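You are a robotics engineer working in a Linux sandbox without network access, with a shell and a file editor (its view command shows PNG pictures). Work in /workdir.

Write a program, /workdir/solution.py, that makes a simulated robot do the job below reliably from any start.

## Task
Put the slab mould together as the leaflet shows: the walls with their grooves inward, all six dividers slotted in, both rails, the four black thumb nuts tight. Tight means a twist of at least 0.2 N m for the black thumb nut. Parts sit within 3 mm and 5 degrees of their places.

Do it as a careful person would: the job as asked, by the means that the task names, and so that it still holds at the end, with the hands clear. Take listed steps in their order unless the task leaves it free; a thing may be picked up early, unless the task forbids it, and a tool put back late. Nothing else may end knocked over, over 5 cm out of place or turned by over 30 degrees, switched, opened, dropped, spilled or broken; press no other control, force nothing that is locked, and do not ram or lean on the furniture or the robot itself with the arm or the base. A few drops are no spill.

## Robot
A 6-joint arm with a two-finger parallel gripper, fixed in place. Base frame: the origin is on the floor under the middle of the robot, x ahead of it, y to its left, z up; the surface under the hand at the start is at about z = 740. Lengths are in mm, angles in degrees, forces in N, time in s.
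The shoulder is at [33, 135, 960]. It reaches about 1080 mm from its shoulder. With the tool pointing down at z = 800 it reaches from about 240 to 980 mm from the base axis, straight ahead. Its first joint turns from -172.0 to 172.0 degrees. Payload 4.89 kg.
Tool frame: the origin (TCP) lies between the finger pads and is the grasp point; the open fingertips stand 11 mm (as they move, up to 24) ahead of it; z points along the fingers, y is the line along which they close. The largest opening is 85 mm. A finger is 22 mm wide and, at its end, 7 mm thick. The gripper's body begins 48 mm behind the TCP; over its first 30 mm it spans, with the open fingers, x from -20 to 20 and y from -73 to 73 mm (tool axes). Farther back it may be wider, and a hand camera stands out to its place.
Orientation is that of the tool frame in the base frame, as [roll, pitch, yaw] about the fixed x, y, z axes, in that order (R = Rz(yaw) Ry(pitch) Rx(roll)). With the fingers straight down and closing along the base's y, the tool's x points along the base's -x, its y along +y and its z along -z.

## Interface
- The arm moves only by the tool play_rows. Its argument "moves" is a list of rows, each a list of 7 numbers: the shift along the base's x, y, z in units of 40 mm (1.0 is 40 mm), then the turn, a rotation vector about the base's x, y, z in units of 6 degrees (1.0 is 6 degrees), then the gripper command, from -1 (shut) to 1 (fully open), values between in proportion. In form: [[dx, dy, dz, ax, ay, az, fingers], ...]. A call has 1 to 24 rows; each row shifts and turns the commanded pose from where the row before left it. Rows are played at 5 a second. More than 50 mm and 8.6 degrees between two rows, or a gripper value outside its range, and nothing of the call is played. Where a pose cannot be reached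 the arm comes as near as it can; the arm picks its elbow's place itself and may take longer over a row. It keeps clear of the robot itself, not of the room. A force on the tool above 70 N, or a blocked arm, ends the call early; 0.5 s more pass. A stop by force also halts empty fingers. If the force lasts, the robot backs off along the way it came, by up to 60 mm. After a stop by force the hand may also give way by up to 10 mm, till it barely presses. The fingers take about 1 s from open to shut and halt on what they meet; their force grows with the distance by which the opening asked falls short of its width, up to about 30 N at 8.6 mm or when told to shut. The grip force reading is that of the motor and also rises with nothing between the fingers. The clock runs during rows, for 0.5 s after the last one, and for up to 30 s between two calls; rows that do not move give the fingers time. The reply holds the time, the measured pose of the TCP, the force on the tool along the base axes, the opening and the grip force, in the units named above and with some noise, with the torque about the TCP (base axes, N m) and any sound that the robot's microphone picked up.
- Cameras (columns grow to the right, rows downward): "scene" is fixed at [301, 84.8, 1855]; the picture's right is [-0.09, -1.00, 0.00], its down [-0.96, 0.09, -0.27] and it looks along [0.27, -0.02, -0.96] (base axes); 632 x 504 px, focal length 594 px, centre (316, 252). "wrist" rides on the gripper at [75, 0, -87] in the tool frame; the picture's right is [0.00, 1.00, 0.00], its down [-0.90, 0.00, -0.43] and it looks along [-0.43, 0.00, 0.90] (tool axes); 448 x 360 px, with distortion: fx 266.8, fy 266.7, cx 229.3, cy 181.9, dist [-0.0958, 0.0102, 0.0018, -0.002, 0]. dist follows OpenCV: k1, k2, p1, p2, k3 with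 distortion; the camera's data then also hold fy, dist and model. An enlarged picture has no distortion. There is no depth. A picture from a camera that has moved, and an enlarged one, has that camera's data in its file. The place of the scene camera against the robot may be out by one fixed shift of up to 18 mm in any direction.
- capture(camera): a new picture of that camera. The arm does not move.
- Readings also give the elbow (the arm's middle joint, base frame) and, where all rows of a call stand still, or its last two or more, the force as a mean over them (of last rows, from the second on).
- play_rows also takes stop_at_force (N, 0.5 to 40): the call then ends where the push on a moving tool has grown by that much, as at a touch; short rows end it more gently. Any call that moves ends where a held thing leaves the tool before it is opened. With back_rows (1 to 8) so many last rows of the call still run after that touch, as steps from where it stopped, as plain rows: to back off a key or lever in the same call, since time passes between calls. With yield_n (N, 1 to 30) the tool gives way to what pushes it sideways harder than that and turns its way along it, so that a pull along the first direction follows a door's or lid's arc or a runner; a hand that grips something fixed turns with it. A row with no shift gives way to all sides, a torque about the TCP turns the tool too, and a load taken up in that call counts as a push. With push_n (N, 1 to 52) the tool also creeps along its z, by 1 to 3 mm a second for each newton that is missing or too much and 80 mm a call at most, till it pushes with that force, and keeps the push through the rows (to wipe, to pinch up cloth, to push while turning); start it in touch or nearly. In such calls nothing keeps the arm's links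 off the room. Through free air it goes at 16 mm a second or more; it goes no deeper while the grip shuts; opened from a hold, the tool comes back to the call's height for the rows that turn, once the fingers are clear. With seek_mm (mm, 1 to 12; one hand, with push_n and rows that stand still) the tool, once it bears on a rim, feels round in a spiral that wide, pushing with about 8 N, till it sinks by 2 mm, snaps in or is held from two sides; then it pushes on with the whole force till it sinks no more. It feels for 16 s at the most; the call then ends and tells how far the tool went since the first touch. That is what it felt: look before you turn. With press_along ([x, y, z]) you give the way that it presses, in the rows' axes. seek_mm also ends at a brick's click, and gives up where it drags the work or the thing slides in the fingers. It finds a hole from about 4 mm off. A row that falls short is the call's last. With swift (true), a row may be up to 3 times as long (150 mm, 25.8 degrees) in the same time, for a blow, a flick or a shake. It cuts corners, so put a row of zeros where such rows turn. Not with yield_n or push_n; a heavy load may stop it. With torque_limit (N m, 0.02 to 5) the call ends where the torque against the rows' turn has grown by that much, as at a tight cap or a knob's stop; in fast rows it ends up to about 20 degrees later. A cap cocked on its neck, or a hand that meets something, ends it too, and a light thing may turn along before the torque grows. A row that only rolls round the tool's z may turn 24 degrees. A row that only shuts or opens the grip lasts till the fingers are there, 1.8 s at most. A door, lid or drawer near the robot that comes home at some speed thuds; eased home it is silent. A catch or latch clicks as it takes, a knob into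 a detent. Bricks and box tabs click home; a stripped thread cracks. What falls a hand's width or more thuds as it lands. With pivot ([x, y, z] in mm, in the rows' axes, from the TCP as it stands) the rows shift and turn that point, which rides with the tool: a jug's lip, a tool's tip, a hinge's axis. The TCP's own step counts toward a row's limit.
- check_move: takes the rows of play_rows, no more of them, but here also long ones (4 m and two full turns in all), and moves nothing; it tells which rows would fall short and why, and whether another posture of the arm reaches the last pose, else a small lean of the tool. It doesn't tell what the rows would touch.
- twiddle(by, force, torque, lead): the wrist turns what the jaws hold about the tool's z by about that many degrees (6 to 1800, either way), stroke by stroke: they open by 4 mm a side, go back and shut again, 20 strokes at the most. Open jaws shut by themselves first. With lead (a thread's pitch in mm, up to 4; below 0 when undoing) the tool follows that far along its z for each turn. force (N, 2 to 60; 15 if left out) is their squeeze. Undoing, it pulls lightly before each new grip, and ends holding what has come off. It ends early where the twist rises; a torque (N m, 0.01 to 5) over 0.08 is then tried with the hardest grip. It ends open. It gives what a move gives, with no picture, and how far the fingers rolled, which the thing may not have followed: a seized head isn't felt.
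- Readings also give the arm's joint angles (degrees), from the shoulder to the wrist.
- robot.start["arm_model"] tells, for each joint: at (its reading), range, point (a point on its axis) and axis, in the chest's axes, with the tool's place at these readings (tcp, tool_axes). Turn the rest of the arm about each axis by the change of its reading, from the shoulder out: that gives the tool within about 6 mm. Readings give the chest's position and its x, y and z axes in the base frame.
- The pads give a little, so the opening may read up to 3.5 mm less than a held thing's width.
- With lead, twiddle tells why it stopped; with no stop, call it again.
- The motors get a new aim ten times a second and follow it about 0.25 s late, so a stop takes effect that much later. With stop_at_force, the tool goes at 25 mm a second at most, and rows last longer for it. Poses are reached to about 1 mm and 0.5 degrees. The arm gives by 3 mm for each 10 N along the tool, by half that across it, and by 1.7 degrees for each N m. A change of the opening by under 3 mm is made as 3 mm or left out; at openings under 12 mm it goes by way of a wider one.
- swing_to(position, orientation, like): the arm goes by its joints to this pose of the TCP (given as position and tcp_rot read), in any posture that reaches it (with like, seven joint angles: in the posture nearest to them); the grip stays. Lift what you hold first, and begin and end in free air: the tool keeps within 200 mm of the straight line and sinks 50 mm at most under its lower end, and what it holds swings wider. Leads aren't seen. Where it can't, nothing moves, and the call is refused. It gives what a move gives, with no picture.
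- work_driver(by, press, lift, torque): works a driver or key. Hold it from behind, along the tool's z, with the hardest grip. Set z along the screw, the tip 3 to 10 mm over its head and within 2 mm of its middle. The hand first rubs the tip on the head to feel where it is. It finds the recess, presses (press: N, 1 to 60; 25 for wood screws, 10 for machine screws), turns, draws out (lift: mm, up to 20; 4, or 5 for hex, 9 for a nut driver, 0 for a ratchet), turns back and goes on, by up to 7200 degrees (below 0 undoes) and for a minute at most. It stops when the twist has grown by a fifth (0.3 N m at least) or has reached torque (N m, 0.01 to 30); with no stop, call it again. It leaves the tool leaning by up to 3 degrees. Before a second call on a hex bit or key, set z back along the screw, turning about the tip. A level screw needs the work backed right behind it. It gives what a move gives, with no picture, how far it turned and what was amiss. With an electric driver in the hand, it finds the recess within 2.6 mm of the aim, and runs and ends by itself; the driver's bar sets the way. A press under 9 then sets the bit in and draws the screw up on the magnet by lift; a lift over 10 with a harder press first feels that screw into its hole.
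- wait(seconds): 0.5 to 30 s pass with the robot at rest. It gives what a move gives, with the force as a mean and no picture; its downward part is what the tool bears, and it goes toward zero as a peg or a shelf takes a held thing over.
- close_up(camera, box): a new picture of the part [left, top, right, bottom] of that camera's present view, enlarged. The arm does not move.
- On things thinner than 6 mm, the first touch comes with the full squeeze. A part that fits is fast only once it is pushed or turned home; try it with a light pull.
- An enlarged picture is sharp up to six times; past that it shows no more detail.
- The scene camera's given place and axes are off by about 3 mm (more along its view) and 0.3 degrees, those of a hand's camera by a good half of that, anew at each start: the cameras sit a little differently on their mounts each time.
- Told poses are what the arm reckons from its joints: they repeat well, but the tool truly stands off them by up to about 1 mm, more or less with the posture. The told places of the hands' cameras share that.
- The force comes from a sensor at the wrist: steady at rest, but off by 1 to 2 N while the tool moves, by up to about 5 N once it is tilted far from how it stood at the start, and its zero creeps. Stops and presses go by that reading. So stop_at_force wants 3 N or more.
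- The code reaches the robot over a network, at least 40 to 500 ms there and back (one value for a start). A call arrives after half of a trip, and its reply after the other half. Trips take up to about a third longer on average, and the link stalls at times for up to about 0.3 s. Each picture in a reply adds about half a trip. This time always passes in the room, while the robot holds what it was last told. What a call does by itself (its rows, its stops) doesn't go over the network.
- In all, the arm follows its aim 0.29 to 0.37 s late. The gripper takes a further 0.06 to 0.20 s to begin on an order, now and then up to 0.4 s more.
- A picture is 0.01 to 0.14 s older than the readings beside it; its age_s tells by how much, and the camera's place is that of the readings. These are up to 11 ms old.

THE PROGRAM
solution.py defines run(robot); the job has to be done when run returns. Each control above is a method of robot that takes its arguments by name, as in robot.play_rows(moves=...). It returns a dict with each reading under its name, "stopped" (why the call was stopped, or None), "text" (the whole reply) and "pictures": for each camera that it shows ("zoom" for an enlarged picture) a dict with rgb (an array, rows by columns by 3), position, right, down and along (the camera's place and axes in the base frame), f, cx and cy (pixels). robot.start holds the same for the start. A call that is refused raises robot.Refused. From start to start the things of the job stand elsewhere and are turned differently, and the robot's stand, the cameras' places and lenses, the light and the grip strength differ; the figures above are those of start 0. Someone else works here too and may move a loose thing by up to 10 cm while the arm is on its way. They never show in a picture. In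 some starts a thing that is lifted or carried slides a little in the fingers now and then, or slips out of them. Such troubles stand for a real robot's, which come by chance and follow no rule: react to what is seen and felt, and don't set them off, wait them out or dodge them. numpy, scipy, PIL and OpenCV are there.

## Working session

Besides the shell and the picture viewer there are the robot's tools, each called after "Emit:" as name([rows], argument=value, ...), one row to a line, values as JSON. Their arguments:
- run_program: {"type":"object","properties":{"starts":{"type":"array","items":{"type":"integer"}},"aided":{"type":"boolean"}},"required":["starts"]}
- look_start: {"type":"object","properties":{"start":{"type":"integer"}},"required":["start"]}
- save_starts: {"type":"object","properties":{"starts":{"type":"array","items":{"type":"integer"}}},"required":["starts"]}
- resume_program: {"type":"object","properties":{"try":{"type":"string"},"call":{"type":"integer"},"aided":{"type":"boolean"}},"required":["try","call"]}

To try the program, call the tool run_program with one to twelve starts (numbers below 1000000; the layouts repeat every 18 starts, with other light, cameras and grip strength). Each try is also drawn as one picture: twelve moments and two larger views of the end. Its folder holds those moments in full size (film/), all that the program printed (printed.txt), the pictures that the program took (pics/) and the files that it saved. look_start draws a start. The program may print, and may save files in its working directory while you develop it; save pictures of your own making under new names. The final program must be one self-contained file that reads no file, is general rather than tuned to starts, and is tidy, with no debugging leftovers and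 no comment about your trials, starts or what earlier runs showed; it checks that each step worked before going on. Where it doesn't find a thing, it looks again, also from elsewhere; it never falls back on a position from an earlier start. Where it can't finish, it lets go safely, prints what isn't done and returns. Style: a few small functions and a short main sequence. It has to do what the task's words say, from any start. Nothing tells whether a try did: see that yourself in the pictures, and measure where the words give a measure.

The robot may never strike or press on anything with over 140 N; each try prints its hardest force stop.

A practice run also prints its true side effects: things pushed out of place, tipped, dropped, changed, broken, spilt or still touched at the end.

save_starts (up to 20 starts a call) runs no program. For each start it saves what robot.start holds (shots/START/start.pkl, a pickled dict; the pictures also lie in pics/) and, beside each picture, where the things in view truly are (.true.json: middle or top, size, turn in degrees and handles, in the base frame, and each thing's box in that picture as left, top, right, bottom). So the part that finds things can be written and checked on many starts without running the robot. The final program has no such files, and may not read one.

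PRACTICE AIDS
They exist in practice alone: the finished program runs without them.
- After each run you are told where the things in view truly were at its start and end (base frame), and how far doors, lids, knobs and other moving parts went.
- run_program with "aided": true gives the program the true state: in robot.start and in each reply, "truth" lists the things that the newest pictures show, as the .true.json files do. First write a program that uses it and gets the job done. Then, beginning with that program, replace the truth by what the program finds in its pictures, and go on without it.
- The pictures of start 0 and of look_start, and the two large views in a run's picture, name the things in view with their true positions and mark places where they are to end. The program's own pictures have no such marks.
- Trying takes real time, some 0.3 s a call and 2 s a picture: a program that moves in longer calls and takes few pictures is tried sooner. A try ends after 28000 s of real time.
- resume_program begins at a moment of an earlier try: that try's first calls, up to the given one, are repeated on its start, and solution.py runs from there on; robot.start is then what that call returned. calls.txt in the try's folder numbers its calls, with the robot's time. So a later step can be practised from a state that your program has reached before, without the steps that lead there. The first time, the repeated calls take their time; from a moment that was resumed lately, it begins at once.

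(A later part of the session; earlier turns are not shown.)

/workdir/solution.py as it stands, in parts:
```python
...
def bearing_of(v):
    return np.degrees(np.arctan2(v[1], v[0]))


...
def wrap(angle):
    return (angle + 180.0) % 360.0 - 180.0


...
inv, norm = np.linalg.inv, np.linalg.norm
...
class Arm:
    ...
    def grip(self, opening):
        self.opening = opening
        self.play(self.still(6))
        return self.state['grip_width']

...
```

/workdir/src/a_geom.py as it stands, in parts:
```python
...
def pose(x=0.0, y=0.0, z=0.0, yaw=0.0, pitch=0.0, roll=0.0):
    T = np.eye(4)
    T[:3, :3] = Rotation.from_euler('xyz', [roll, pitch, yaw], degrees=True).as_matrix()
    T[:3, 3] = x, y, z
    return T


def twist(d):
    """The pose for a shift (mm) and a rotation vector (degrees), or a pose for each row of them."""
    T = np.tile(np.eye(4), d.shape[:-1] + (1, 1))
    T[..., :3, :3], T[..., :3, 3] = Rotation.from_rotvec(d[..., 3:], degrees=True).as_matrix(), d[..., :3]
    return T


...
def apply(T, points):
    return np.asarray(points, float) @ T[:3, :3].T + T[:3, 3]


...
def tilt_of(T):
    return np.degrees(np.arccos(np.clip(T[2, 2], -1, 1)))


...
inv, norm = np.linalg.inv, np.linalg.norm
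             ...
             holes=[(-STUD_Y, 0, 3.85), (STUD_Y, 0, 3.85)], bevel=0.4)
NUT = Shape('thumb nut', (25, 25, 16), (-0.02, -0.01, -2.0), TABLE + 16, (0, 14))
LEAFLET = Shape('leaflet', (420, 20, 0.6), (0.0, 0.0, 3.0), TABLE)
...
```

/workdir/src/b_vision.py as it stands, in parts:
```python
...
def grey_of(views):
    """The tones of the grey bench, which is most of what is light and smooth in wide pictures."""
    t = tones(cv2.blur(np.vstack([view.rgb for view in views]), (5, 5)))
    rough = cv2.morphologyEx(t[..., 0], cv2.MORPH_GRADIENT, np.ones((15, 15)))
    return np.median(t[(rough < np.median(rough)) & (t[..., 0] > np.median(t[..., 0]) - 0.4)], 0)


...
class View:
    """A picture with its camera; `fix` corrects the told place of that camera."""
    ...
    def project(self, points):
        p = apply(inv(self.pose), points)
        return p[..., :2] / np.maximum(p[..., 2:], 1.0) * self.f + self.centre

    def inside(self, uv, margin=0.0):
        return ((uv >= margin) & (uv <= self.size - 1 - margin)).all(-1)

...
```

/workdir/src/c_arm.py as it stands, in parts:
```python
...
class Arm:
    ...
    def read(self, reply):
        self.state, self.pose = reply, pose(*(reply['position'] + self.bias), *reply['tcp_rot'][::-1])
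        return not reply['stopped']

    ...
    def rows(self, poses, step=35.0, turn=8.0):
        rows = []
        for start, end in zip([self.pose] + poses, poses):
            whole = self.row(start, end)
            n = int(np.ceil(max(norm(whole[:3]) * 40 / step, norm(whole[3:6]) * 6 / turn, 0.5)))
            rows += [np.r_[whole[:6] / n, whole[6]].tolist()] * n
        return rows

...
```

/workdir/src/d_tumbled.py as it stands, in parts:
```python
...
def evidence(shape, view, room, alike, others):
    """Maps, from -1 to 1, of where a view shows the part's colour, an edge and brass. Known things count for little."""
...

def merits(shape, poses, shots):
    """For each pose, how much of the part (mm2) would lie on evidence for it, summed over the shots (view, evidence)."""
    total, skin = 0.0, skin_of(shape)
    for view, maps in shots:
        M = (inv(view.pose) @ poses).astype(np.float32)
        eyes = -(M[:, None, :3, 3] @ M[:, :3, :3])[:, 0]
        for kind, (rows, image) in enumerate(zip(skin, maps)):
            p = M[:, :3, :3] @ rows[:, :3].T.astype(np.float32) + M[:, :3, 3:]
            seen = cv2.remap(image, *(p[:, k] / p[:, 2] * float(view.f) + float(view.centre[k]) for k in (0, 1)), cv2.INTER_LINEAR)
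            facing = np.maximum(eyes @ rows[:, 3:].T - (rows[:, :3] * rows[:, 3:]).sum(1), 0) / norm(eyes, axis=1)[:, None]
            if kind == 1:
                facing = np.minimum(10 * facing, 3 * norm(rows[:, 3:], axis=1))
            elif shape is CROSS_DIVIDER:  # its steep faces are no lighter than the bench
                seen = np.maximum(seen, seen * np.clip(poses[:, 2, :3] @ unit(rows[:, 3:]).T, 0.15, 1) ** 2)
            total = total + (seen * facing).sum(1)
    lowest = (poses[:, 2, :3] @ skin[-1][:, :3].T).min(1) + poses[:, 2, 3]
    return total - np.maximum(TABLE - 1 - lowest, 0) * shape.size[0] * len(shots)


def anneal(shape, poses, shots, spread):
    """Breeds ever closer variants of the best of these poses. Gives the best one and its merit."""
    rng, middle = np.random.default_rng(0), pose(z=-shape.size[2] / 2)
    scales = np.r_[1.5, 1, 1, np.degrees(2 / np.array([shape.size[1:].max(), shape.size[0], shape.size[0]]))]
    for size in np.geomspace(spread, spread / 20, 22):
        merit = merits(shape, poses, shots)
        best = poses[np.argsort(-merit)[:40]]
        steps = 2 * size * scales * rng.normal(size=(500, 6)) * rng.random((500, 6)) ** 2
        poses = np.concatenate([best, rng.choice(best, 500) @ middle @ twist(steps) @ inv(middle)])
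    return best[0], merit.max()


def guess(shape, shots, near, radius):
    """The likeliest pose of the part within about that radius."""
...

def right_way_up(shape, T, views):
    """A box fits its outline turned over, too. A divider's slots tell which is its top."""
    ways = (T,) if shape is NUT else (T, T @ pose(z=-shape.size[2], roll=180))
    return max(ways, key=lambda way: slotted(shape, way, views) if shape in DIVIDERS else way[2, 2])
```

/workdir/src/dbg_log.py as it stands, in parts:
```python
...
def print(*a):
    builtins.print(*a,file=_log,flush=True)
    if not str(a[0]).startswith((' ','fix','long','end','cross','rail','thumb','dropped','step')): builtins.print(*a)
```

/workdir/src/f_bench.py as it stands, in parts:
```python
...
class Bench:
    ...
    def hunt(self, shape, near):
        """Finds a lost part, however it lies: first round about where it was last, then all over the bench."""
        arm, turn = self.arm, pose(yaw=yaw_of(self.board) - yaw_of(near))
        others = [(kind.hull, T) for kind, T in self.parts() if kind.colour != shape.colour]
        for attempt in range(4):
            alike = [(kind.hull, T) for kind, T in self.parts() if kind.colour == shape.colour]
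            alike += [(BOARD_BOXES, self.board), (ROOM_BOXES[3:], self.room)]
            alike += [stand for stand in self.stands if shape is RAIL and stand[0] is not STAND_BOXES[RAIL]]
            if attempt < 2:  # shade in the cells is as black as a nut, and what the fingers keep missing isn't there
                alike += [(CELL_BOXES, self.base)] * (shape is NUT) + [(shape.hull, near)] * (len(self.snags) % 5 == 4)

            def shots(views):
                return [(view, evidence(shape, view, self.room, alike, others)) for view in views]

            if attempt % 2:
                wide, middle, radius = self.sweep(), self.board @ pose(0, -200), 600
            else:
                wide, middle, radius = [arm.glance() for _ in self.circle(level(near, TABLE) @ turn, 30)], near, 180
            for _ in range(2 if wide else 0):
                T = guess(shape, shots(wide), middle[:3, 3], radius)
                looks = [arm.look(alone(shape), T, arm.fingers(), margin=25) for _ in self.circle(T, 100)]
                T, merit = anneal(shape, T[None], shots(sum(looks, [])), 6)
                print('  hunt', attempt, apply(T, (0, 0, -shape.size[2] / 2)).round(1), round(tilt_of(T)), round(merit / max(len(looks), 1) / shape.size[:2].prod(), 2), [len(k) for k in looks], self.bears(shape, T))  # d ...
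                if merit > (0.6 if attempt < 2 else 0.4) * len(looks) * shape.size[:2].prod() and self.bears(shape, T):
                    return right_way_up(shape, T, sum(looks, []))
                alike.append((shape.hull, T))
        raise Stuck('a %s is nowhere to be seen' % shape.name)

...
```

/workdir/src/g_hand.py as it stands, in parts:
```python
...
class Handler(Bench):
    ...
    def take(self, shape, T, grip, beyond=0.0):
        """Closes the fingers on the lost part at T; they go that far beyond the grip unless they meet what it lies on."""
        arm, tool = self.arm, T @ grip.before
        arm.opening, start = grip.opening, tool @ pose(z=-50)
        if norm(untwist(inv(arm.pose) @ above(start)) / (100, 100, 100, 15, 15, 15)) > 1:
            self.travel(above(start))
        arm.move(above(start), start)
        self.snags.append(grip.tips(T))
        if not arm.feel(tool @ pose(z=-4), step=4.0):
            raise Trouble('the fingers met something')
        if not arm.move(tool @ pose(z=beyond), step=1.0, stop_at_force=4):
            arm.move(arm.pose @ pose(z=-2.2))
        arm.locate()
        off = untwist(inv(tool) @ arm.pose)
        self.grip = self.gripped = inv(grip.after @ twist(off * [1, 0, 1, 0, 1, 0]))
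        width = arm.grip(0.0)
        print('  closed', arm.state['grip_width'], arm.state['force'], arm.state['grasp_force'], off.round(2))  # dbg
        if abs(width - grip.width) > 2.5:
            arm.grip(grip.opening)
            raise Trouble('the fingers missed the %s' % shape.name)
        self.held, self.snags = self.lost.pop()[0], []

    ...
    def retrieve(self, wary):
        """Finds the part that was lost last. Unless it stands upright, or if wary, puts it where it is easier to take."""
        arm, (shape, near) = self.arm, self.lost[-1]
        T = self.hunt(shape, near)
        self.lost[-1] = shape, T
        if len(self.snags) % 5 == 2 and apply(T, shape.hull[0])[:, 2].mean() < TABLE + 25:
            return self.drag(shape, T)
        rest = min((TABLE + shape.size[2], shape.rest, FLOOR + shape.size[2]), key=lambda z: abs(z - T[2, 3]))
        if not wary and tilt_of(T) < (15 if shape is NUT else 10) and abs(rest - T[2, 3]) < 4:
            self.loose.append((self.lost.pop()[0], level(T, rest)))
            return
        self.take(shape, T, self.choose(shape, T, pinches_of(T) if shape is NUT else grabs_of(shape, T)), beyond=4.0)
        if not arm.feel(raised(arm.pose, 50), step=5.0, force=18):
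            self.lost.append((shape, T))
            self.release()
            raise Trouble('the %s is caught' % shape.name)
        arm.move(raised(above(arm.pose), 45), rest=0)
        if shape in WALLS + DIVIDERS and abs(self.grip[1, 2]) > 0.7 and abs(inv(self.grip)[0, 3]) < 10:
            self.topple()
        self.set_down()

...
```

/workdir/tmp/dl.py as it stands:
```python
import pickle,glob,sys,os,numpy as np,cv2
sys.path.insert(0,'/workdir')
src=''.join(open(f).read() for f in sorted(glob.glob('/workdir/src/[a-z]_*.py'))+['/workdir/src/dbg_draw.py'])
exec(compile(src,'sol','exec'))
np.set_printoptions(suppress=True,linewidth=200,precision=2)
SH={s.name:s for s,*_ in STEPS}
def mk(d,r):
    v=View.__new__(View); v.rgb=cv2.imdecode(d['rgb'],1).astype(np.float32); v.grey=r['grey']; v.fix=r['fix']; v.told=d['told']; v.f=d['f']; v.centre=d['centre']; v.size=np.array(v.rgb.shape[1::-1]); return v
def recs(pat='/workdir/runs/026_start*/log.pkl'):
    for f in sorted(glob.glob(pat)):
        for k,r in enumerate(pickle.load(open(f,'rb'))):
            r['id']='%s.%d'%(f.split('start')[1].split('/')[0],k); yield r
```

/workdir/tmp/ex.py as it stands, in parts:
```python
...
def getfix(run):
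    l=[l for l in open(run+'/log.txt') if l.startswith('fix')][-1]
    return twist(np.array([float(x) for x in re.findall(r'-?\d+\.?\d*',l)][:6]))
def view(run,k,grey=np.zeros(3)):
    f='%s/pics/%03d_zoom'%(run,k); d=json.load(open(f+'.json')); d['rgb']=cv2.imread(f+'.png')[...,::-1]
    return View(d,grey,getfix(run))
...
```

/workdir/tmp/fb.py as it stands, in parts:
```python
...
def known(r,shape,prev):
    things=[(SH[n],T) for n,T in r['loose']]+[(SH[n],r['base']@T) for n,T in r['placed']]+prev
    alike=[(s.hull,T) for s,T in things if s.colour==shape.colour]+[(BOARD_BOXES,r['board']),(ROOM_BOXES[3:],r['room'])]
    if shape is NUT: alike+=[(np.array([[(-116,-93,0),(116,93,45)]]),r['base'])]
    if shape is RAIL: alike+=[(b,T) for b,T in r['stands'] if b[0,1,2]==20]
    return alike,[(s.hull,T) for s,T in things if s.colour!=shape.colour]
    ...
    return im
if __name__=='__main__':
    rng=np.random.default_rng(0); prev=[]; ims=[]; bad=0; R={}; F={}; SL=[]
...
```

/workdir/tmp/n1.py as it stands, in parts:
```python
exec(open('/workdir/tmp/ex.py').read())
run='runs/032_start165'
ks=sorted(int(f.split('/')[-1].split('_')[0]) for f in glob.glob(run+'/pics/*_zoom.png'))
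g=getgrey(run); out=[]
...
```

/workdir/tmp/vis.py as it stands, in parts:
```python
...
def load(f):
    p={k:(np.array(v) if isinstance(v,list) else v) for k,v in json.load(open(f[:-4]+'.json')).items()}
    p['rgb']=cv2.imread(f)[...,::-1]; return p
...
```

```bash
cd /workdir; cat > tmp/n2.py <<'E'
exec(open('/workdir/tmp/fb.py').read().split("if __name__")[0])
import json,re
def getfix(run):
    l=[l for l in open(run+'/log.txt') if l.startswith('fix')][-1]
    return twist(np.array([float(x) for x in re.findall(r'-?\d+\.?\d*',l)][:6]))
def view(run,k,grey=np.zeros(3)):
    f='%s/pics/%03d_zoom'%(run,k); d=json.load(open(f+'.json')); d['rgb']=cv2.imread(f+'.png')[...,::-1]
    return View(d,grey,getfix(run))
def getgrey(run):
    fs=sorted(int(f.split('/')[-1].split('_')[0]) for f in glob.glob(run+'/pics/*_zoom.png'))[:3]
    vs=[view(run,k) for k in fs]
    for v in vs: v.rgb=v.rgb[:v.horizon]
    return grey_of(vs)
msrc=src[src.index('def merits'):src.index('def anneal')]
R=[r for r in recs() if r['name']=='thumb nut' and r['truth'] and any(mk(d,r).inside(mk(d,r).project(r['truth']['centre'])) for d in r['views'])]
run='runs/032_start165'; g=getgrey(run); mid=lambda T:apply(T,(0,0,-8))
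for k in (1,0.5,0.2,0.0):
    exec(msrc.replace("            total = total + (seen","            elif shape is NUT and kind == 0:\n                seen = np.where(rows[:, 5] != 0, np.maximum(seen, %s * seen), seen)\n            total = total + (seen"%k))
    print('k',k); out=[]
    for ks in ((1081,1083,1085,1087),(1162,1164,1166,1168)):
        vs=[view(run,j,g) for j in ks]; room=pose(1000,900,740,-90)
        shots=[(v,evidence(NUT,v,pose(0,500,740,0),[],[])) for v in vs]
        T=guess(NUT,shots,np.array([607,-9,751.]),60); T,m=anneal(NUT,T[None],shots,6); print('  165',mid(T),round(tilt_of(T)),round(m/4/625,2))
    rng=np.random.default_rng(0); prev=[]; F=[]
    for r in R:
        t=r['truth']; shape=NUT
        views=[mk(d,r) for d in r['views']]; close=[mk(d,r) for d in r['close']]; alike,others=known(r,shape,[])
        near=np.array(t['centre'])+rng.uniform(-70,70,3)
        shots=[(v,evidence(shape,v,r['room'],alike,others)) for v in views]; zs=[(v,evidence(shape,v,r['room'],alike,others)) for v in close]
        P=guess(shape,shots,near,130); P2,m=anneal(shape,P[None],zs,6)
        out.append('%.1f/%d/%.2f'%(norm(mid(P2)-t['centre']),tilt_of(P2)-t['tilt'],m/len(zs)/625))
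        alike.append((NUT.hull,P2)); zs=[(v,evidence(shape,v,r['room'],alike,others)) for v in close]
        Q=guess(shape,zs,np.array(t['centre']),70); F.append(round(float(merits(NUT,Q[None],zs)[0]/len(zs)/625),2))
    print('  ',*out); print('   false',F,flush=True)
E
time python3 tmp/n2.py
```

```text
k 1
  165 [606.99  -9.27 746.96] 68 0.22
  165 [607.58  -9.3  750.16] 42 0.39
   105.7/131/0.00 1.0/-3/1.10 1.0/-2/1.12 0.8/-4/1.16 152.6/150/0.00
   false [0.0, 0.02, 0.02, 0.04, 0.86]
k 0.5
  165 [607.51  -9.48 750.01] 43 0.35
  165 [607.51  -9.39 750.23] 41 0.47
   97.2/23/0.00 1.0/-3/1.11 0.7/-2/1.12 0.9/-2/1.16 184.8/134/0.00
   false [0.0, 0.02, 0.02, 0.04, 0.87]
k 0.2
  165 [607.52  -9.4  749.99] 42 0.44
  165 [607.48  -9.44 750.11] 41 0.52
   149.7/23/0.00 1.0/-3/1.11 0.8/-2/1.12 0.8/-3/1.16 166.3/147/0.00
   false [0.0, 0.02, 0.02, 0.05, 0.87]
k 0.0
  165 [607.53  -9.46 749.99] 42 0.5
  165 [607.5   -9.42 750.22] 42 0.56
   168.4/88/0.00 0.9/-3/1.12 0.9/-3/1.12 0.7/-4/1.16 57.1/174/0.50
   false [0.0, 0.06, 0.03, 0.1, 0.87]
real	0m40.557s
user	0m57.879s
sys	0m0.747s
```

```bash
cd /workdir; grep -h -A1 "  grip .* 44.0 False" runs/02[78]_*/log.txt runs/03*/log.txt | grep -v "^--" | paste - - | cut -c1-170
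```

```text
  grip 3.3 7.3 44.0 False 1 [ 22.  20. -22.]	  key stopped in row 9 the force on the tool changed by as much as was asked; the commanded pose now li
  grip 4.2 1.3 44.0 False 1 [  0. -20. -22.]	  closed 44.0 [-1.1, 0.0, 0.6] 21.3 [-0.1   0.29 -0.72 -0.12 -0.41 -0.01]
  grip 3.4 2.0 44.0 False 0 [  0. -20. -22.]	  closed 44.0 [-0.8, -0.1, -0.3] 21.8 [ 0.44  0.01 -1.24 -0.02 -0.05  0.25]
  grip 3.4 5.1 44.0 False 12 [  4. -22. -22.]	  key out of reach, approached as far as the arm can row 11 (row 11: the arm would meet the robot's body; short by 4.0 mm an
  grip 3.8 4.7 44.0 False 12 [ -4.  22. -22.]	  closed 0.0 [-0.9, -1.0, 0.4] 17.7 [ -0.33   0.51 -32.68  -0.3   -0.21  -0.27]
  grip 3.3 5.3 44.0 False 12 [ -4.  22. -22.]	  closed 0.0 [-0.5, -0.9, 0.5] 17.3 [ -0.21  -0.2  -33.32  -0.17   0.23   0.06]
  grip 3.7 4.9 44.0 False 12 [ -4.  22. -22.]	  closed 0.0 [-0.7, -1.6, 0.3] 17.6 [ -0.37   0.56 -32.33   0.3   -0.27   0.14]
  grip 3.3 5.3 44.0 False 12 [  4. -22. -22.]	  closed 0.0 [-0.2, -2.3, 0.2] 18.0 [ -0.05   0.38 -25.04  -0.05  -0.04   0.22]
  grip 4.2 4.4 44.0 False 12 [  4. -22. -22.]	  closed 0.0 [-0.2, -1.7, 0.2] 18.4 [ -0.45  -0.05 -28.59  -0.04   0.04   0.13]
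  grip 3.5 5.1 44.0 False 12 [ -4.  22. -22.]	  closed 0.0 [-0.5, -2.2, 0.4] 14.7 [ -0.23   0.11 -34.73  -0.27  -0.08  -0.13]
  grip 3.9 4.7 44.0 False 12 [  4. -22. -22.]	  closed 0.0 [-0.4, -1.3, -0.1] 17.6 [ -0.08   0.58 -29.34   0.2    0.39  -0.21]
  grip 3.6 5.0 44.0 False 12 [ -4.  22. -22.]	  closed 0.0 [-0.5, -1.3, -0.5] 17.7 [ -0.3    0.06 -28.43  -0.04   0.17   0.39]
  grip 3.6 5.0 44.0 False 12 [ -4.  22. -22.]	  closed 0.0 [-0.6, -1.8, 0.1] 15.7 [ -0.2    0.93 -30.38   0.06  -0.38   0.38]
  grip 3.6 5.0 44.0 False 12 [  4. -22. -22.]	  closed 0.0 [-0.7, -2.0, 0.0] 17.8 [ -0.53  -0.06 -30.83  -0.14  -0.03  -0.22]
  grip 4.8 3.8 44.0 False 12 [  4. -22. -22.]	  closed 0.0 [-0.8, -1.6, -0.8] 17.8 [  0.24   0.44 -19.18   0.03   0.27  -0.09]
  grip 3.5 5.0 44.0 False 12 [  4. -22. -22.]	  closed 0.0 [-0.8, -1.2, 0.1] 17.3 [ -0.7   -0.01 -33.03  -0.25  -0.09   0.16]
  grip 3.9 4.7 44.0 False 12 [ -4.  22. -22.]	  closed 0.0 [-0.6, -1.5, -0.4] 16.6 [  0.76   0.35 -29.25   0.15  -0.1    0.32]
  grip 3.6 5.0 44.0 False 12 [  4. -22. -22.]	  closed 0.0 [-0.4, -1.1, -0.2] 17.6 [ -0.69  -0.46 -30.63  -0.2    0.25   0.12]
  grip 3.2 5.3 44.0 False 12 [ -4.  22. -22.]	  closed 0.0 [-0.9, -1.6, -0.5] 17.5 [  0.14  -0.02 -34.23   0.02   0.31  -0.06]
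  grip 4.1 4.5 44.0 False 12 [  4. -22. -22.]	  closed 0.0 [-1.2, -1.7, 0.0] 17.0 [ -0.36   0.22 -25.24   0.15  -0.24   0.  ]
  grip 4.3 4.2 44.0 False 12 [ -4.  22. -22.]	  closed 0.0 [-1.3, -0.5, -0.7] 18.1 [  0.32   0.28 -11.03  -0.1   -0.05   0.19]
  grip 3.3 5.3 44.0 False 12 [  4. -22. -22.]	  closed 0.0 [-1.1, -1.3, -0.4] 13.0 [  0.55   0.66 -31.46   0.17  -0.19   0.29]
  grip 3.5 5.1 44.0 False 12 [ -4.  22. -22.]	  closed 0.0 [-1.4, -0.3, -0.3] 16.8 [ -0.28   0.14 -33.28  -0.16  -0.14   0.25]
  grip 3.5 5.1 44.0 False 12 [ -4.  22. -22.]	  closed 0.0 [-0.5, -1.3, -0.3] 16.1 [ -0.52   0.16 -31.29   0.02  -0.12   0.16]
  grip 3.7 4.9 44.0 False 12 [ -4.  22. -22.]	  closed 0.0 [-1.3, -0.7, -0.3] 16.5 [ -0.36   0.4  -30.79  -0.06   0.35   0.24]
  grip 3.7 4.9 44.0 False 12 [ -4.  22. -22.]	  closed 0.0 [-1.0, -1.1, -0.4] 16.8 [ -0.32   0.19 -31.35  -0.2    0.16   0.2 ]
  grip 3.8 4.7 44.0 False 12 [ -4.  22. -22.]	  closed 0.0 [-1.2, -0.6, -0.6] 12.4 [ -0.06  -0.47 -31.61  -0.13  -0.04  -0.2 ]
  grip 3.4 5.2 44.0 False 12 [  4. -22. -22.]	  closed 0.0 [-1.1, -0.8, 0.1] 16.3 [ -0.33   0.11 -28.58   0.23  -0.19   0.13]
  grip 3.8 4.8 44.0 False 12 [ -4.  22. -22.]	  closed 0.0 [-1.5, -0.2, 0.8] 16.9 [ -0.19  -0.   -29.51  -0.16   0.09  -0.11]
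  grip 2.6 3.2 44.0 False 3 [  0.  20. -22.]	  key stopped in row 1 the held thing left the tool; the commanded pose is now the measured one
  grip 3.8 1.8 44.0 False 1 [  0.  20. -22.]	  key stopped in row 11 the force on the tool changed by as much as was asked; the commanded pose now li
  grip 3.6 1.8 44.0 False 1 [  0.  20. -22.]	  closed 43.9 [-0.1, 0.1, 0.2] 24.4 [ 0.3   0.2  -1.16 -0.05  0.23 -0.26]
  grip 4.1 8.8 44.0 False 2 [ 67.  20. -22.]	  key stopped in row 10 the force on the tool changed by as much as was asked; the commanded pose now li
  grip 4.0 1.4 44.0 False 0 [  0.  20. -22.]	  key stopped in row 9 the force on the tool changed by as much as was asked; the commanded pose now li
  grip 3.5 2.0 44.0 False 1 [  0. -20. -22.]	  closed 43.7 [-0.6, 0.0, 0.8] 22.5 [ 0.   -0.64 -1.73  0.06 -0.05  0.38]
  grip 3.9 13.4 44.0 False 15 [-94.  22. -22.]	  closed 43.7 [1.3, 0.3, 2.0] 22.7 [ 0.33 -0.64  3.76 -0.04  0.13  0.02]
  grip 3.4 2.1 44.0 False 1 [  0.  20. -22.]	  closed 44.0 [0.1, -0.5, 1.1] 23.4 [-0.26  1.32 -1.3   0.03  0.36  0.08]
  grip 3.9 1.6 44.0 False 1 [  0. -20. -22.]	  closed 44.0 [-0.4, -0.6, 1.6] 22.5 [-0.47 -0.07 -1.11  0.18  0.08 -0.15]
  grip 3.6 1.9 44.0 False 1 [  0. -20. -22.]	  closed 44.0 [-0.5, 0.1, 0.8] 22.9 [ 0.52 -0.4  -1.75  0.15 -0.1   0.25]
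  grip 3.8 1.7 44.0 False 1 [  0. -20. -22.]	  closed 43.6 [-0.1, 0.2, 1.0] 35.6 [-0.56  0.41 -0.44 -0.08  0.11  0.14]
  grip 2.2 3.3 44.0 False 2 [  0.  20. -22.]	  closed 43.9 [0.5, -0.4, 1.2] 37.7 [ 0.19  0.45  4.56 -0.2   0.34 -0.19]
  grip 3.3 2.2 44.0 False 1 [  0. -20. -22.]	  closed 44.0 [0.5, -0.1, -0.4] 36.3 [ 0.04  0.1  -1.63  0.04 -0.06 -0.06]
  grip 2.9 11.2 44.0 False 2 [-89.  20. -22.]	  key stopped in row 6 the force on the tool changed by as much as was asked; the commanded pose now li
  grip 2.5 11.5 44.0 False 1 [-89.  20. -22.]	  closed 44.0 [0.0, -0.6, -0.1] 36.0 [-0.37  0.15  0.22  0.08 -0.05 -0.11]
  grip 3.8 1.6 44.0 False 1 [  0.  20. -22.]	  closed 44.0 [0.2, -0.1, -0.3] 35.5 [ 0.59  0.07 -1.21 -0.26 -0.04  0.44]
  grip 5.7 11.0 44.0 False 8 [-94. -22. -22.]	  key stopped in row 10 the force on the tool changed by as much as was asked; the commanded pose now li
  grip 3.2 2.4 44.0 False 2 [  0. -20. -22.]	  closed 43.5 [0.0, -0.3, -0.4] 36.1 [ 0.04  0.56 -1.93  0.2   0.   -0.2 ]
  grip 3.4 2.1 44.0 False 1 [  0.  20. -22.]	  closed 44.0 [0.3, 0.0, -0.4] 35.9 [-0.23 -0.47 -1.18  0.2  -0.08  0.3 ]
  grip 5.3 8.4 44.0 False 21 [ 45. -20. -22.]	  closed 44.0 [-0.5, 1.8, 2.8] 42.7 [-1.06  0.77  3.44  0.22  0.03  0.26]
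  grip 3.6 1.8 44.0 False 0 [  0. -20. -22.]	  key stopped in row 9 the force on the tool changed by as much as was asked; the commanded pose now li
  grip 3.3 2.2 44.0 False 2 [  0.  20. -22.]	  closed 43.7 [0.6, -0.2, 0.7] 41.1 [-0.44 -0.03 -1.35  0.29 -0.01 -0.19]
  grip 3.0 2.5 44.0 False 2 [  0.  20. -22.]	  closed 43.3 [0.2, 0.3, -0.2] 41.8 [-0.06 -0.45 -1.61 -0.11  0.14  0.01]
  grip 3.4 2.1 44.0 False 1 [  0. -20. -22.]	  closed 43.7 [0.2, -1.2, -0.4] 42.0 [-0.02  0.07 -1.47 -0.1   0.04  0.4 ]
  grip 3.4 2.1 44.0 False 2 [  0.  20. -22.]	long divider: stopped in row 3: the held thing left the tool
  grip 3.3 2.2 44.0 False 1 [  0.  20. -22.]	  closed 43.7 [0.6, -0.1, -0.2] 41.7 [ 0.61 -0.22 -1.4  -0.07 -0.01 -0.3 ]
  grip 20.3 6.6 44.0 False 73 [  0.  20. -22.]	  closed 0.0 [-0.1, -0.4, 0.0] 33.6 [223.98 -31.64 -39.19 -62.46 -38.42  36.94]
  grip 38.5 6.1 44.0 False 67 [  0. -20. -22.]	  closed 0.0 [1.9, -0.2, 1.1] 34.1 [ 0.31 -0.01  4.13  0.26 -0.17 -0.28]
  grip 49.6 5.7 44.0 False 63 [  0.  20. -22.]	  closed 0.0 [1.1, -0.6, -0.3] 32.5 [ 142.66 -100.21   -2.5   -11.57  -44.46  -29.13]
  grip 21.2 6.6 44.0 False 73 [  0.  20. -22.]	  closed 0.0 [0.5, -0.2, -0.3] 32.5 [223.56 -37.24 -43.7  -64.46 -36.01  37.21]
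  grip 22.3 6.8 44.0 False 74 [  0. -20. -22.]	  closed 0.0 [2.1, 0.3, -0.1] 33.4 [ 0.28  0.46  4.28 -0.16  0.16 -0.34]
  grip 34.9 6.2 44.0 False 69 [  0.  20. -22.]	  closed 0.0 [2.0, -0.2, 0.2] 34.4 [ 0.25  0.55  3.73 -0.3  -0.01  0.1 ]
  grip 23.7 16.6 44.0 False 90 [ 42.  22. -22.]	  closed 0.0 [0.1, 0.7, 0.0] 34.7 [-135.39   33.39  -68.06   17.59   67.11   28.5 ]
  grip 3.7 1.8 44.0 False 1 [  0. -20. -22.]	  closed 44.0 [-0.8, 0.2, -0.3] 21.7 [ 0.55 -0.03 -0.79 -0.28 -0.26 -0.07]
  grip 3.3 2.2 44.0 False 1 [  0.  20. -22.]	  closed 44.0 [-0.9, -0.4, 0.1] 22.1 [ 0.08 -0.36 -1.14  0.12 -0.02  0.04]
  grip 2.8 10.2 44.0 False 3 [-67. -20. -22.]	  closed 0.0 [0.4, -0.2, 9.0] 15.0 [-0.13 -0.23 -1.48 -0.    0.34 -0.17]
  grip 3.0 11.0 44.0 False 2 [ 89. -20. -22.]	  closed 43.7 [0.0, -0.2, 0.0] 24.9 [ 0.3   0.02 -1.42  0.2  -0.12  0.2 ]
  grip 3.8 1.7 44.0 False 1 [  0. -20. -22.]	  closed 43.9 [-0.2, 0.1, 0.2] 24.7 [ 0.27  0.22 -0.73  0.08  0.14  0.05]
  grip 3.6 1.9 44.0 False 1 [  0. -20. -22.]	  closed 43.9 [0.0, 0.1, 0.4] 24.7 [-0.26  0.71 -1.05  0.11 -0.05  0.09]
  grip 4.1 1.4 44.0 False 1 [  0.  20. -22.]	  closed 43.9 [0.1, 0.0, 0.6] 24.2 [-0.08  0.34 -0.49  0.36  0.31  0.16]
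  grip 6.4 -0.5 44.0 False 1 [  0. -20. -22.]	  closed 43.9 [0.2, 0.1, 0.3] 24.4 [-0.48 -0.08  3.89 -0.21  0.46 -0.14]
  grip 5.8 -0.3 44.0 False 2 [  0.  20. -22.]	  closed 43.9 [-0.2, 0.4, 0.4] 24.2 [ 0.9   0.53  3.52  0.01  0.16 -0.15]
  grip 0.0 25.4 44.0 False 1 [  0.  20. -22.]	cross divider: the fingers met something
  grip 0.0 31.8 44.0 False 1 [-47.  20. -22.]	cross divider: the fingers met something
  grip 0.0 31.8 44.0 False 1 [-47. -20. -22.]	cross divider: the fingers met something
  grip 0.0 33.4 44.0 False 1 [  0. -20. -22.]	cross divider: the fingers met something
  grip 0.0 37.4 44.0 False 1 [-62.  20. -22.]	cross divider: the fingers met something
  grip 0.0 37.5 44.0 False 1 [ 62.  20. -22.]	cross divider: the fingers met something
  grip 0.0 41.2 44.0 False 1 [-31.  20. -22.]	cross divider: the fingers met something
  grip 0.0 41.3 44.0 False 1 [ 31.  20. -22.]	cross divider: the fingers met something
  grip 0.0 45.0 44.0 False 2 [  0. -20. -22.]	cross divider: the fingers met something
  grip 0.0 47.2 44.0 False 1 [-62.  20. -22.]	cross divider: the fingers met something
  grip 0.0 47.3 44.0 False 1 [ 62.  20. -22.]	cross divider: the fingers met something
  grip 0.0 51.6 44.0 False 1 [-16.  20. -22.]	cross divider: the fingers met something
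  grip 0.0 52.8 44.0 False 0 [ 31.  20. -22.]	cross divider: the fingers met something
  grip 0.0 55.1 44.0 False 1 [-62.  20. -22.]	cross divider: the fingers met something
  grip 0.0 56.9 44.0 False 1 [ 62.  20. -22.]	cross divider: the fingers met something
  grip 0.0 58.6 44.0 False 2 [ 16.  20. -22.]	cross divider: the fingers met something
  grip 0.0 59.6 44.0 False 1 [-31.  20. -22.]	cross divider: the fingers met something
  grip 0.0 64.8 44.0 False 2 [-62.  20. -22.]	cross divider: the fingers met something
  grip 0.0 64.9 44.0 False 1 [-62. -20. -22.]	cross divider: the fingers met something
  grip 0.0 66.3 44.0 False 2 [ 16. -20. -22.]	cross divider: the fingers met something
  grip 0.0 68.2 44.0 False 1 [-16. -20. -22.]	cross divider: the fingers met something
  grip 0.0 72.4 44.0 False 1 [ 47.  20. -22.]	cross divider: the fingers met something
  grip 0.0 67.0 44.0 False 2 [-62.  20. -22.]	cross divider: the fingers met something
  grip 0.0 75.1 44.0 False 2 [-31.  20. -22.]	cross divider: the fingers met something
  grip 0.0 77.7 44.0 False 1 [-62. -20. -22.]	cross divider: the fingers met something
  grip 0.0 77.9 44.0 False 1 [  0. -20. -22.]	cross divider: the fingers met something
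  grip 0.0 81.6 44.0 False 2 [ 62. -20. -22.]	cross divider: the fingers met something
  grip 0.0 82.5 44.0 False 1 [ 31.  20. -22.]	cross divider: the fingers met something
  grip 0.0 85.9 44.0 False 1 [ 16. -20. -22.]	cross divider: the fingers met something
  grip 18.9 0.7 44.0 False 13 [  0. -20. -22.]	  closed 44.0 [-0.6, -0.2, 3.1] 41.6 [ 0.22 -0.14  4.62  0.07 -0.04 -0.36]
  grip 1.8 10.0 44.0 False 24 [ -9.  22. -22.]	  closed 44.0 [-1.2, -0.1, 0.4] 24.5 [-0.29 -0.13 -1.35 -0.02  0.17  0.26]
  grip 3.9 1.5 44.0 False 0 [  0.  20. -22.]	  closed 44.0 [-0.5, 0.5, -0.4] 24.4 [-0.57  0.07 -0.8   0.01  0.01 -0.31]
  grip 3.8 7.2 44.0 False 0 [ 31. -20. -22.]	  closed 44.0 [-0.5, 0.4, -0.7] 24.7 [-0.08  0.76 -1.01 -0.11 -0.08 -0.33]
  grip 3.2 7.0 44.0 False 0 [ 16.  20. -22.]	  closed 44.0 [-0.5, 0.8, -0.8] 24.2 [ 0.69 -0.12 -1.82 -0.33 -0.02 -0.07]
  grip 3.3 2.1 44.0 False 0 [  0.  20. -22.]	  closed 44.0 [-0.3, 0.6, 0.0] 24.5 [-0.22 -0.07 -1.57  0.18  0.2  -0.13]
  grip 2.1 9.6 44.0 False 24 [ -9.  22. -22.]	  closed 44.0 [-0.7, -1.1, -1.0] 38.4 [-0.53  0.49 -1.46  0.25 -0.52 -0.09]
  grip 3.6 1.9 44.0 False 1 [  0. -20. -22.]	  closed 44.0 [-0.3, 0.5, -0.3] 37.9 [-0.53  0.21 -1.48 -0.22 -0.02 -0.11]
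  grip 7.2 7.8 44.0 False 11 [ 67.  20. -22.]	  closed 44.0 [1.0, -0.5, 0.2] 35.9 [ 0.33 -0.23  4.41  0.1  -0.13 -0.45]
  grip 3.6 2.0 44.0 False 2 [  0.  20. -22.]	  closed 0.0 [0.3, -0.7, 3.3] 26.4 [-0.04 -0.08 -1.75 -0.   -0.25 -0.28]
  grip 4.5 0.9 44.0 False 0 [  0. -20. -22.]	  closed 44.0 [0.5, -0.6, -0.1] 36.3 [ 0.35 -0.51 -0.67  0.12  0.22  0.06]
  grip 3.7 7.1 44.0 False 1 [  0. -20. -22.]	  closed 44.0 [0.4, -0.3, -0.5] 36.5 [-0.35 -0.75 -1.39 -0.09 -0.32 -0.11]
  grip 2.7 2.8 44.0 False 2 [  0.  20. -22.]	  closed 44.0 [1.0, 0.1, -0.2] 36.6 [ 0.49 -0.27 -1.91  0.34  0.01  0.23]
  grip 3.6 2.0 44.0 False 2 [  0. -20. -22.]	  closed 43.5 [0.5, 0.3, 0.1] 35.8 [-0.11  0.49 -1.45  0.16 -0.02 -0.01]
  grip 16.8 1.3 44.0 False 19 [  0. -20. -22.]	  closed 44.0 [-1.8, 0.2, -0.7] 27.1 [0.39 0.08 3.12 0.2  0.36 0.05]
  grip 6.0 7.5 44.0 False 18 [ 45. -20. -22.]	  closed 43.9 [0.2, -0.1, 0.5] 26.9 [ 0.09  0.15  4.12 -0.1  -0.34  0.24]
  grip 3.5 1.9 44.0 False 0 [  0. -20. -22.]	  closed 43.9 [-0.3, 0.3, -0.5] 26.5 [ 0.04  0.14 -1.27 -0.22 -0.14 -0.1 ]
  grip 1.7 10.2 44.0 False 3 [ 45.  20. -22.]	  closed 0.0 [-1.7, 0.0, 9.2] 17.2 [-0.18 -1.56 -1.52 -0.11 -0.17  0.28]
  grip 2.9 11.2 44.0 False 2 [ 89.  20. -22.]	long divider: stopped in row 3: the held thing left the tool
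  grip 3.2 14.6 44.0 False 1 [ 89.  20. -22.]	  closed 0.0 [1.7, -0.9, 8.9] 17.0 [ 0.55  0.49 -1.88 -0.24 -0.15 -0.3 ]
  grip 3.0 22.5 44.0 False 2 [-89. -20. -22.]	  closed 43.7 [-0.6, 0.7, 0.1] 26.6 [ 0.13  0.13 -1.58  0.07 -0.26  0.49]
  grip 3.6 2.0 44.0 False 2 [  0. -20. -22.]	  HARD stopped in row 6: the force on the tool passed its limit at 70 N (the readings are from after the st [439.4, 324.4, 76
  grip 3.7 6.0 44.0 False 1 [  0.  20. -22.]	  closed 43.9 [-0.4, 0.4, -0.2] 26.5 [-0.29  0.85 -0.84  0.12  0.06  0.13]
  grip 3.7 1.8 44.0 False 1 [  0. -20. -22.]	  closed 43.9 [-0.5, 0.7, 0.2] 26.3 [-0.13 -0.26 -0.29 -0.05  0.06  0.1 ]
  grip 3.7 3.6 44.0 False 1 [  0. -20. -22.]	  closed 43.9 [-0.3, 0.7, 0.2] 25.7 [ 0.19  0.41 -0.92  0.14 -0.02  0.02]
```

```bash
cd /workdir; for f in runs/02[78]_*/log.txt runs/03*/log.txt; do grep -B3 "toppled" $f | grep -E "  grip|toppled" | awk '/grip/{g=$4" "$6" "$7$8} /toppled/{print g, "->", $2}'; done | sort | uniq -c | sort -k2,2n -k3,3n | tr '\n' ';'
```

```text
      1 44.0 0 [0. -> 3.9;      1 44.0 0 [0. -> 4.1;      1 44.0 1 [0. -> 3.7;      2 44.0 1 [0. -> 3.9;      6 44.0 1 [0. -> 4.0;      7 44.0 1 [0. -> 4.1;      1 44.0 2 [0. -> 3.6;      1 44.0 2 [0. -> 3.7;      2 44.0 2 [0. -> 4.0;      1 44.0 13 [0. -> 3.7;      1 44.0 19 [0. -> 3.6;      1 44.0 24 [-9. -> 0.0;      1 45.0 0 [0. -> 15.6;      1 45.0 0 [0. -> 24.4;      1 45.0 0 [0. -> 25.2;      1 45.0 0 [0. -> 25.3;      1 45.0 1 [0. -> 15.5;      1 45.0 1 [0. -> 15.7;      1 45.0 1 [0. -> 24.0;      1 45.0 1 [0. -> 27.7;      1 45.0 1 [0. -> 28.0;      1 45.0 1 [0. -> 28.1;      1 45.0 2 [0. -> 15.5;      1 45.0 2 [0. -> 28.8;      2 45.0 2 [0. -> 15.6;      1 45.0 6 [0. -> 15.6;      1 45.0 10 [0. -> 15.6;      1 45.0 12 [-4. -> 29.2;      1 45.0 18 [9. ->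 0.0;      1 45.0 25 [0. -> 15.5;      1 45.0 31 [0. -> 26.4;
```

```bash
cd /workdir; cp -r src bak/src_032; python3 - <<'E'
import re
def sub(f,a,b):
    s=open(f).read(); assert s.count(a)==1,(f,a,s.count(a)); open(f,'w').write(s.replace(a,b))
sub('src/d_tumbled.py',"""0.15, 1) ** 2)
""","""0.15, 1) ** 2)
            elif shape is NUT and kind == 0:  # its flat faces may shine
                seen = np.maximum(seen, seen * np.where(rows[:, 5], 0.2, 1.0))
""")
sub('src/d_tumbled.py','''def right_way_up(shape, T, views):''','''def squared(shape, T):
    """A part that is within a few degrees of lying on a face does lie on it."""
    roll, middle = wrap(4 * bearing_of(T[2, [2, 1]])) / 4, pose(z=-shape.size[2] / 2)
    return T @ middle @ pose(roll=-roll) @ inv(middle) if abs(roll) < 5 else T


def right_way_up(shape, T, views):''')
sub('src/f_bench.py',"return right_way_up(shape, T, sum(looks, []))","return squared(shape, right_way_up(shape, T, sum(looks, [])))")
sub('src/f_bench.py',"(0.6 if attempt < 2 else 0.4)","(0.6, 0.6, 0.4, 0.3)[attempt]")
sub('src/g_hand.py',"abs(inv(self.grip)[0, 3]) < 10","abs(inv(self.grip)[0, 3]) < 6")
sub('src/g_hand.py',"        width = arm.grip(0.0)\n        print('  closed'","        width = arm.grip(grip.width - 10 if grip.width > 40 else 0.0)\n        print('  closed'")
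sub('src/g_hand.py',"        self.held, self.snags = self.lost.pop()[0], []","        self.held, self.snags, arm.opening = self.lost.pop()[0], [], 0.0")
E
cat final.sh; ./final.sh; wc -l solution.py; python3 -c "import solution"; awk 'length>125' solution.py | wc -l
```

```text
#!/bin/bash
cd /workdir; cat src/[a-z]_*.py | grep -v '# dbg$' > solution.py; python3 -m py_compile solution.py && wc -l solution.py
1478 solution.py
1478 solution.py
11
```

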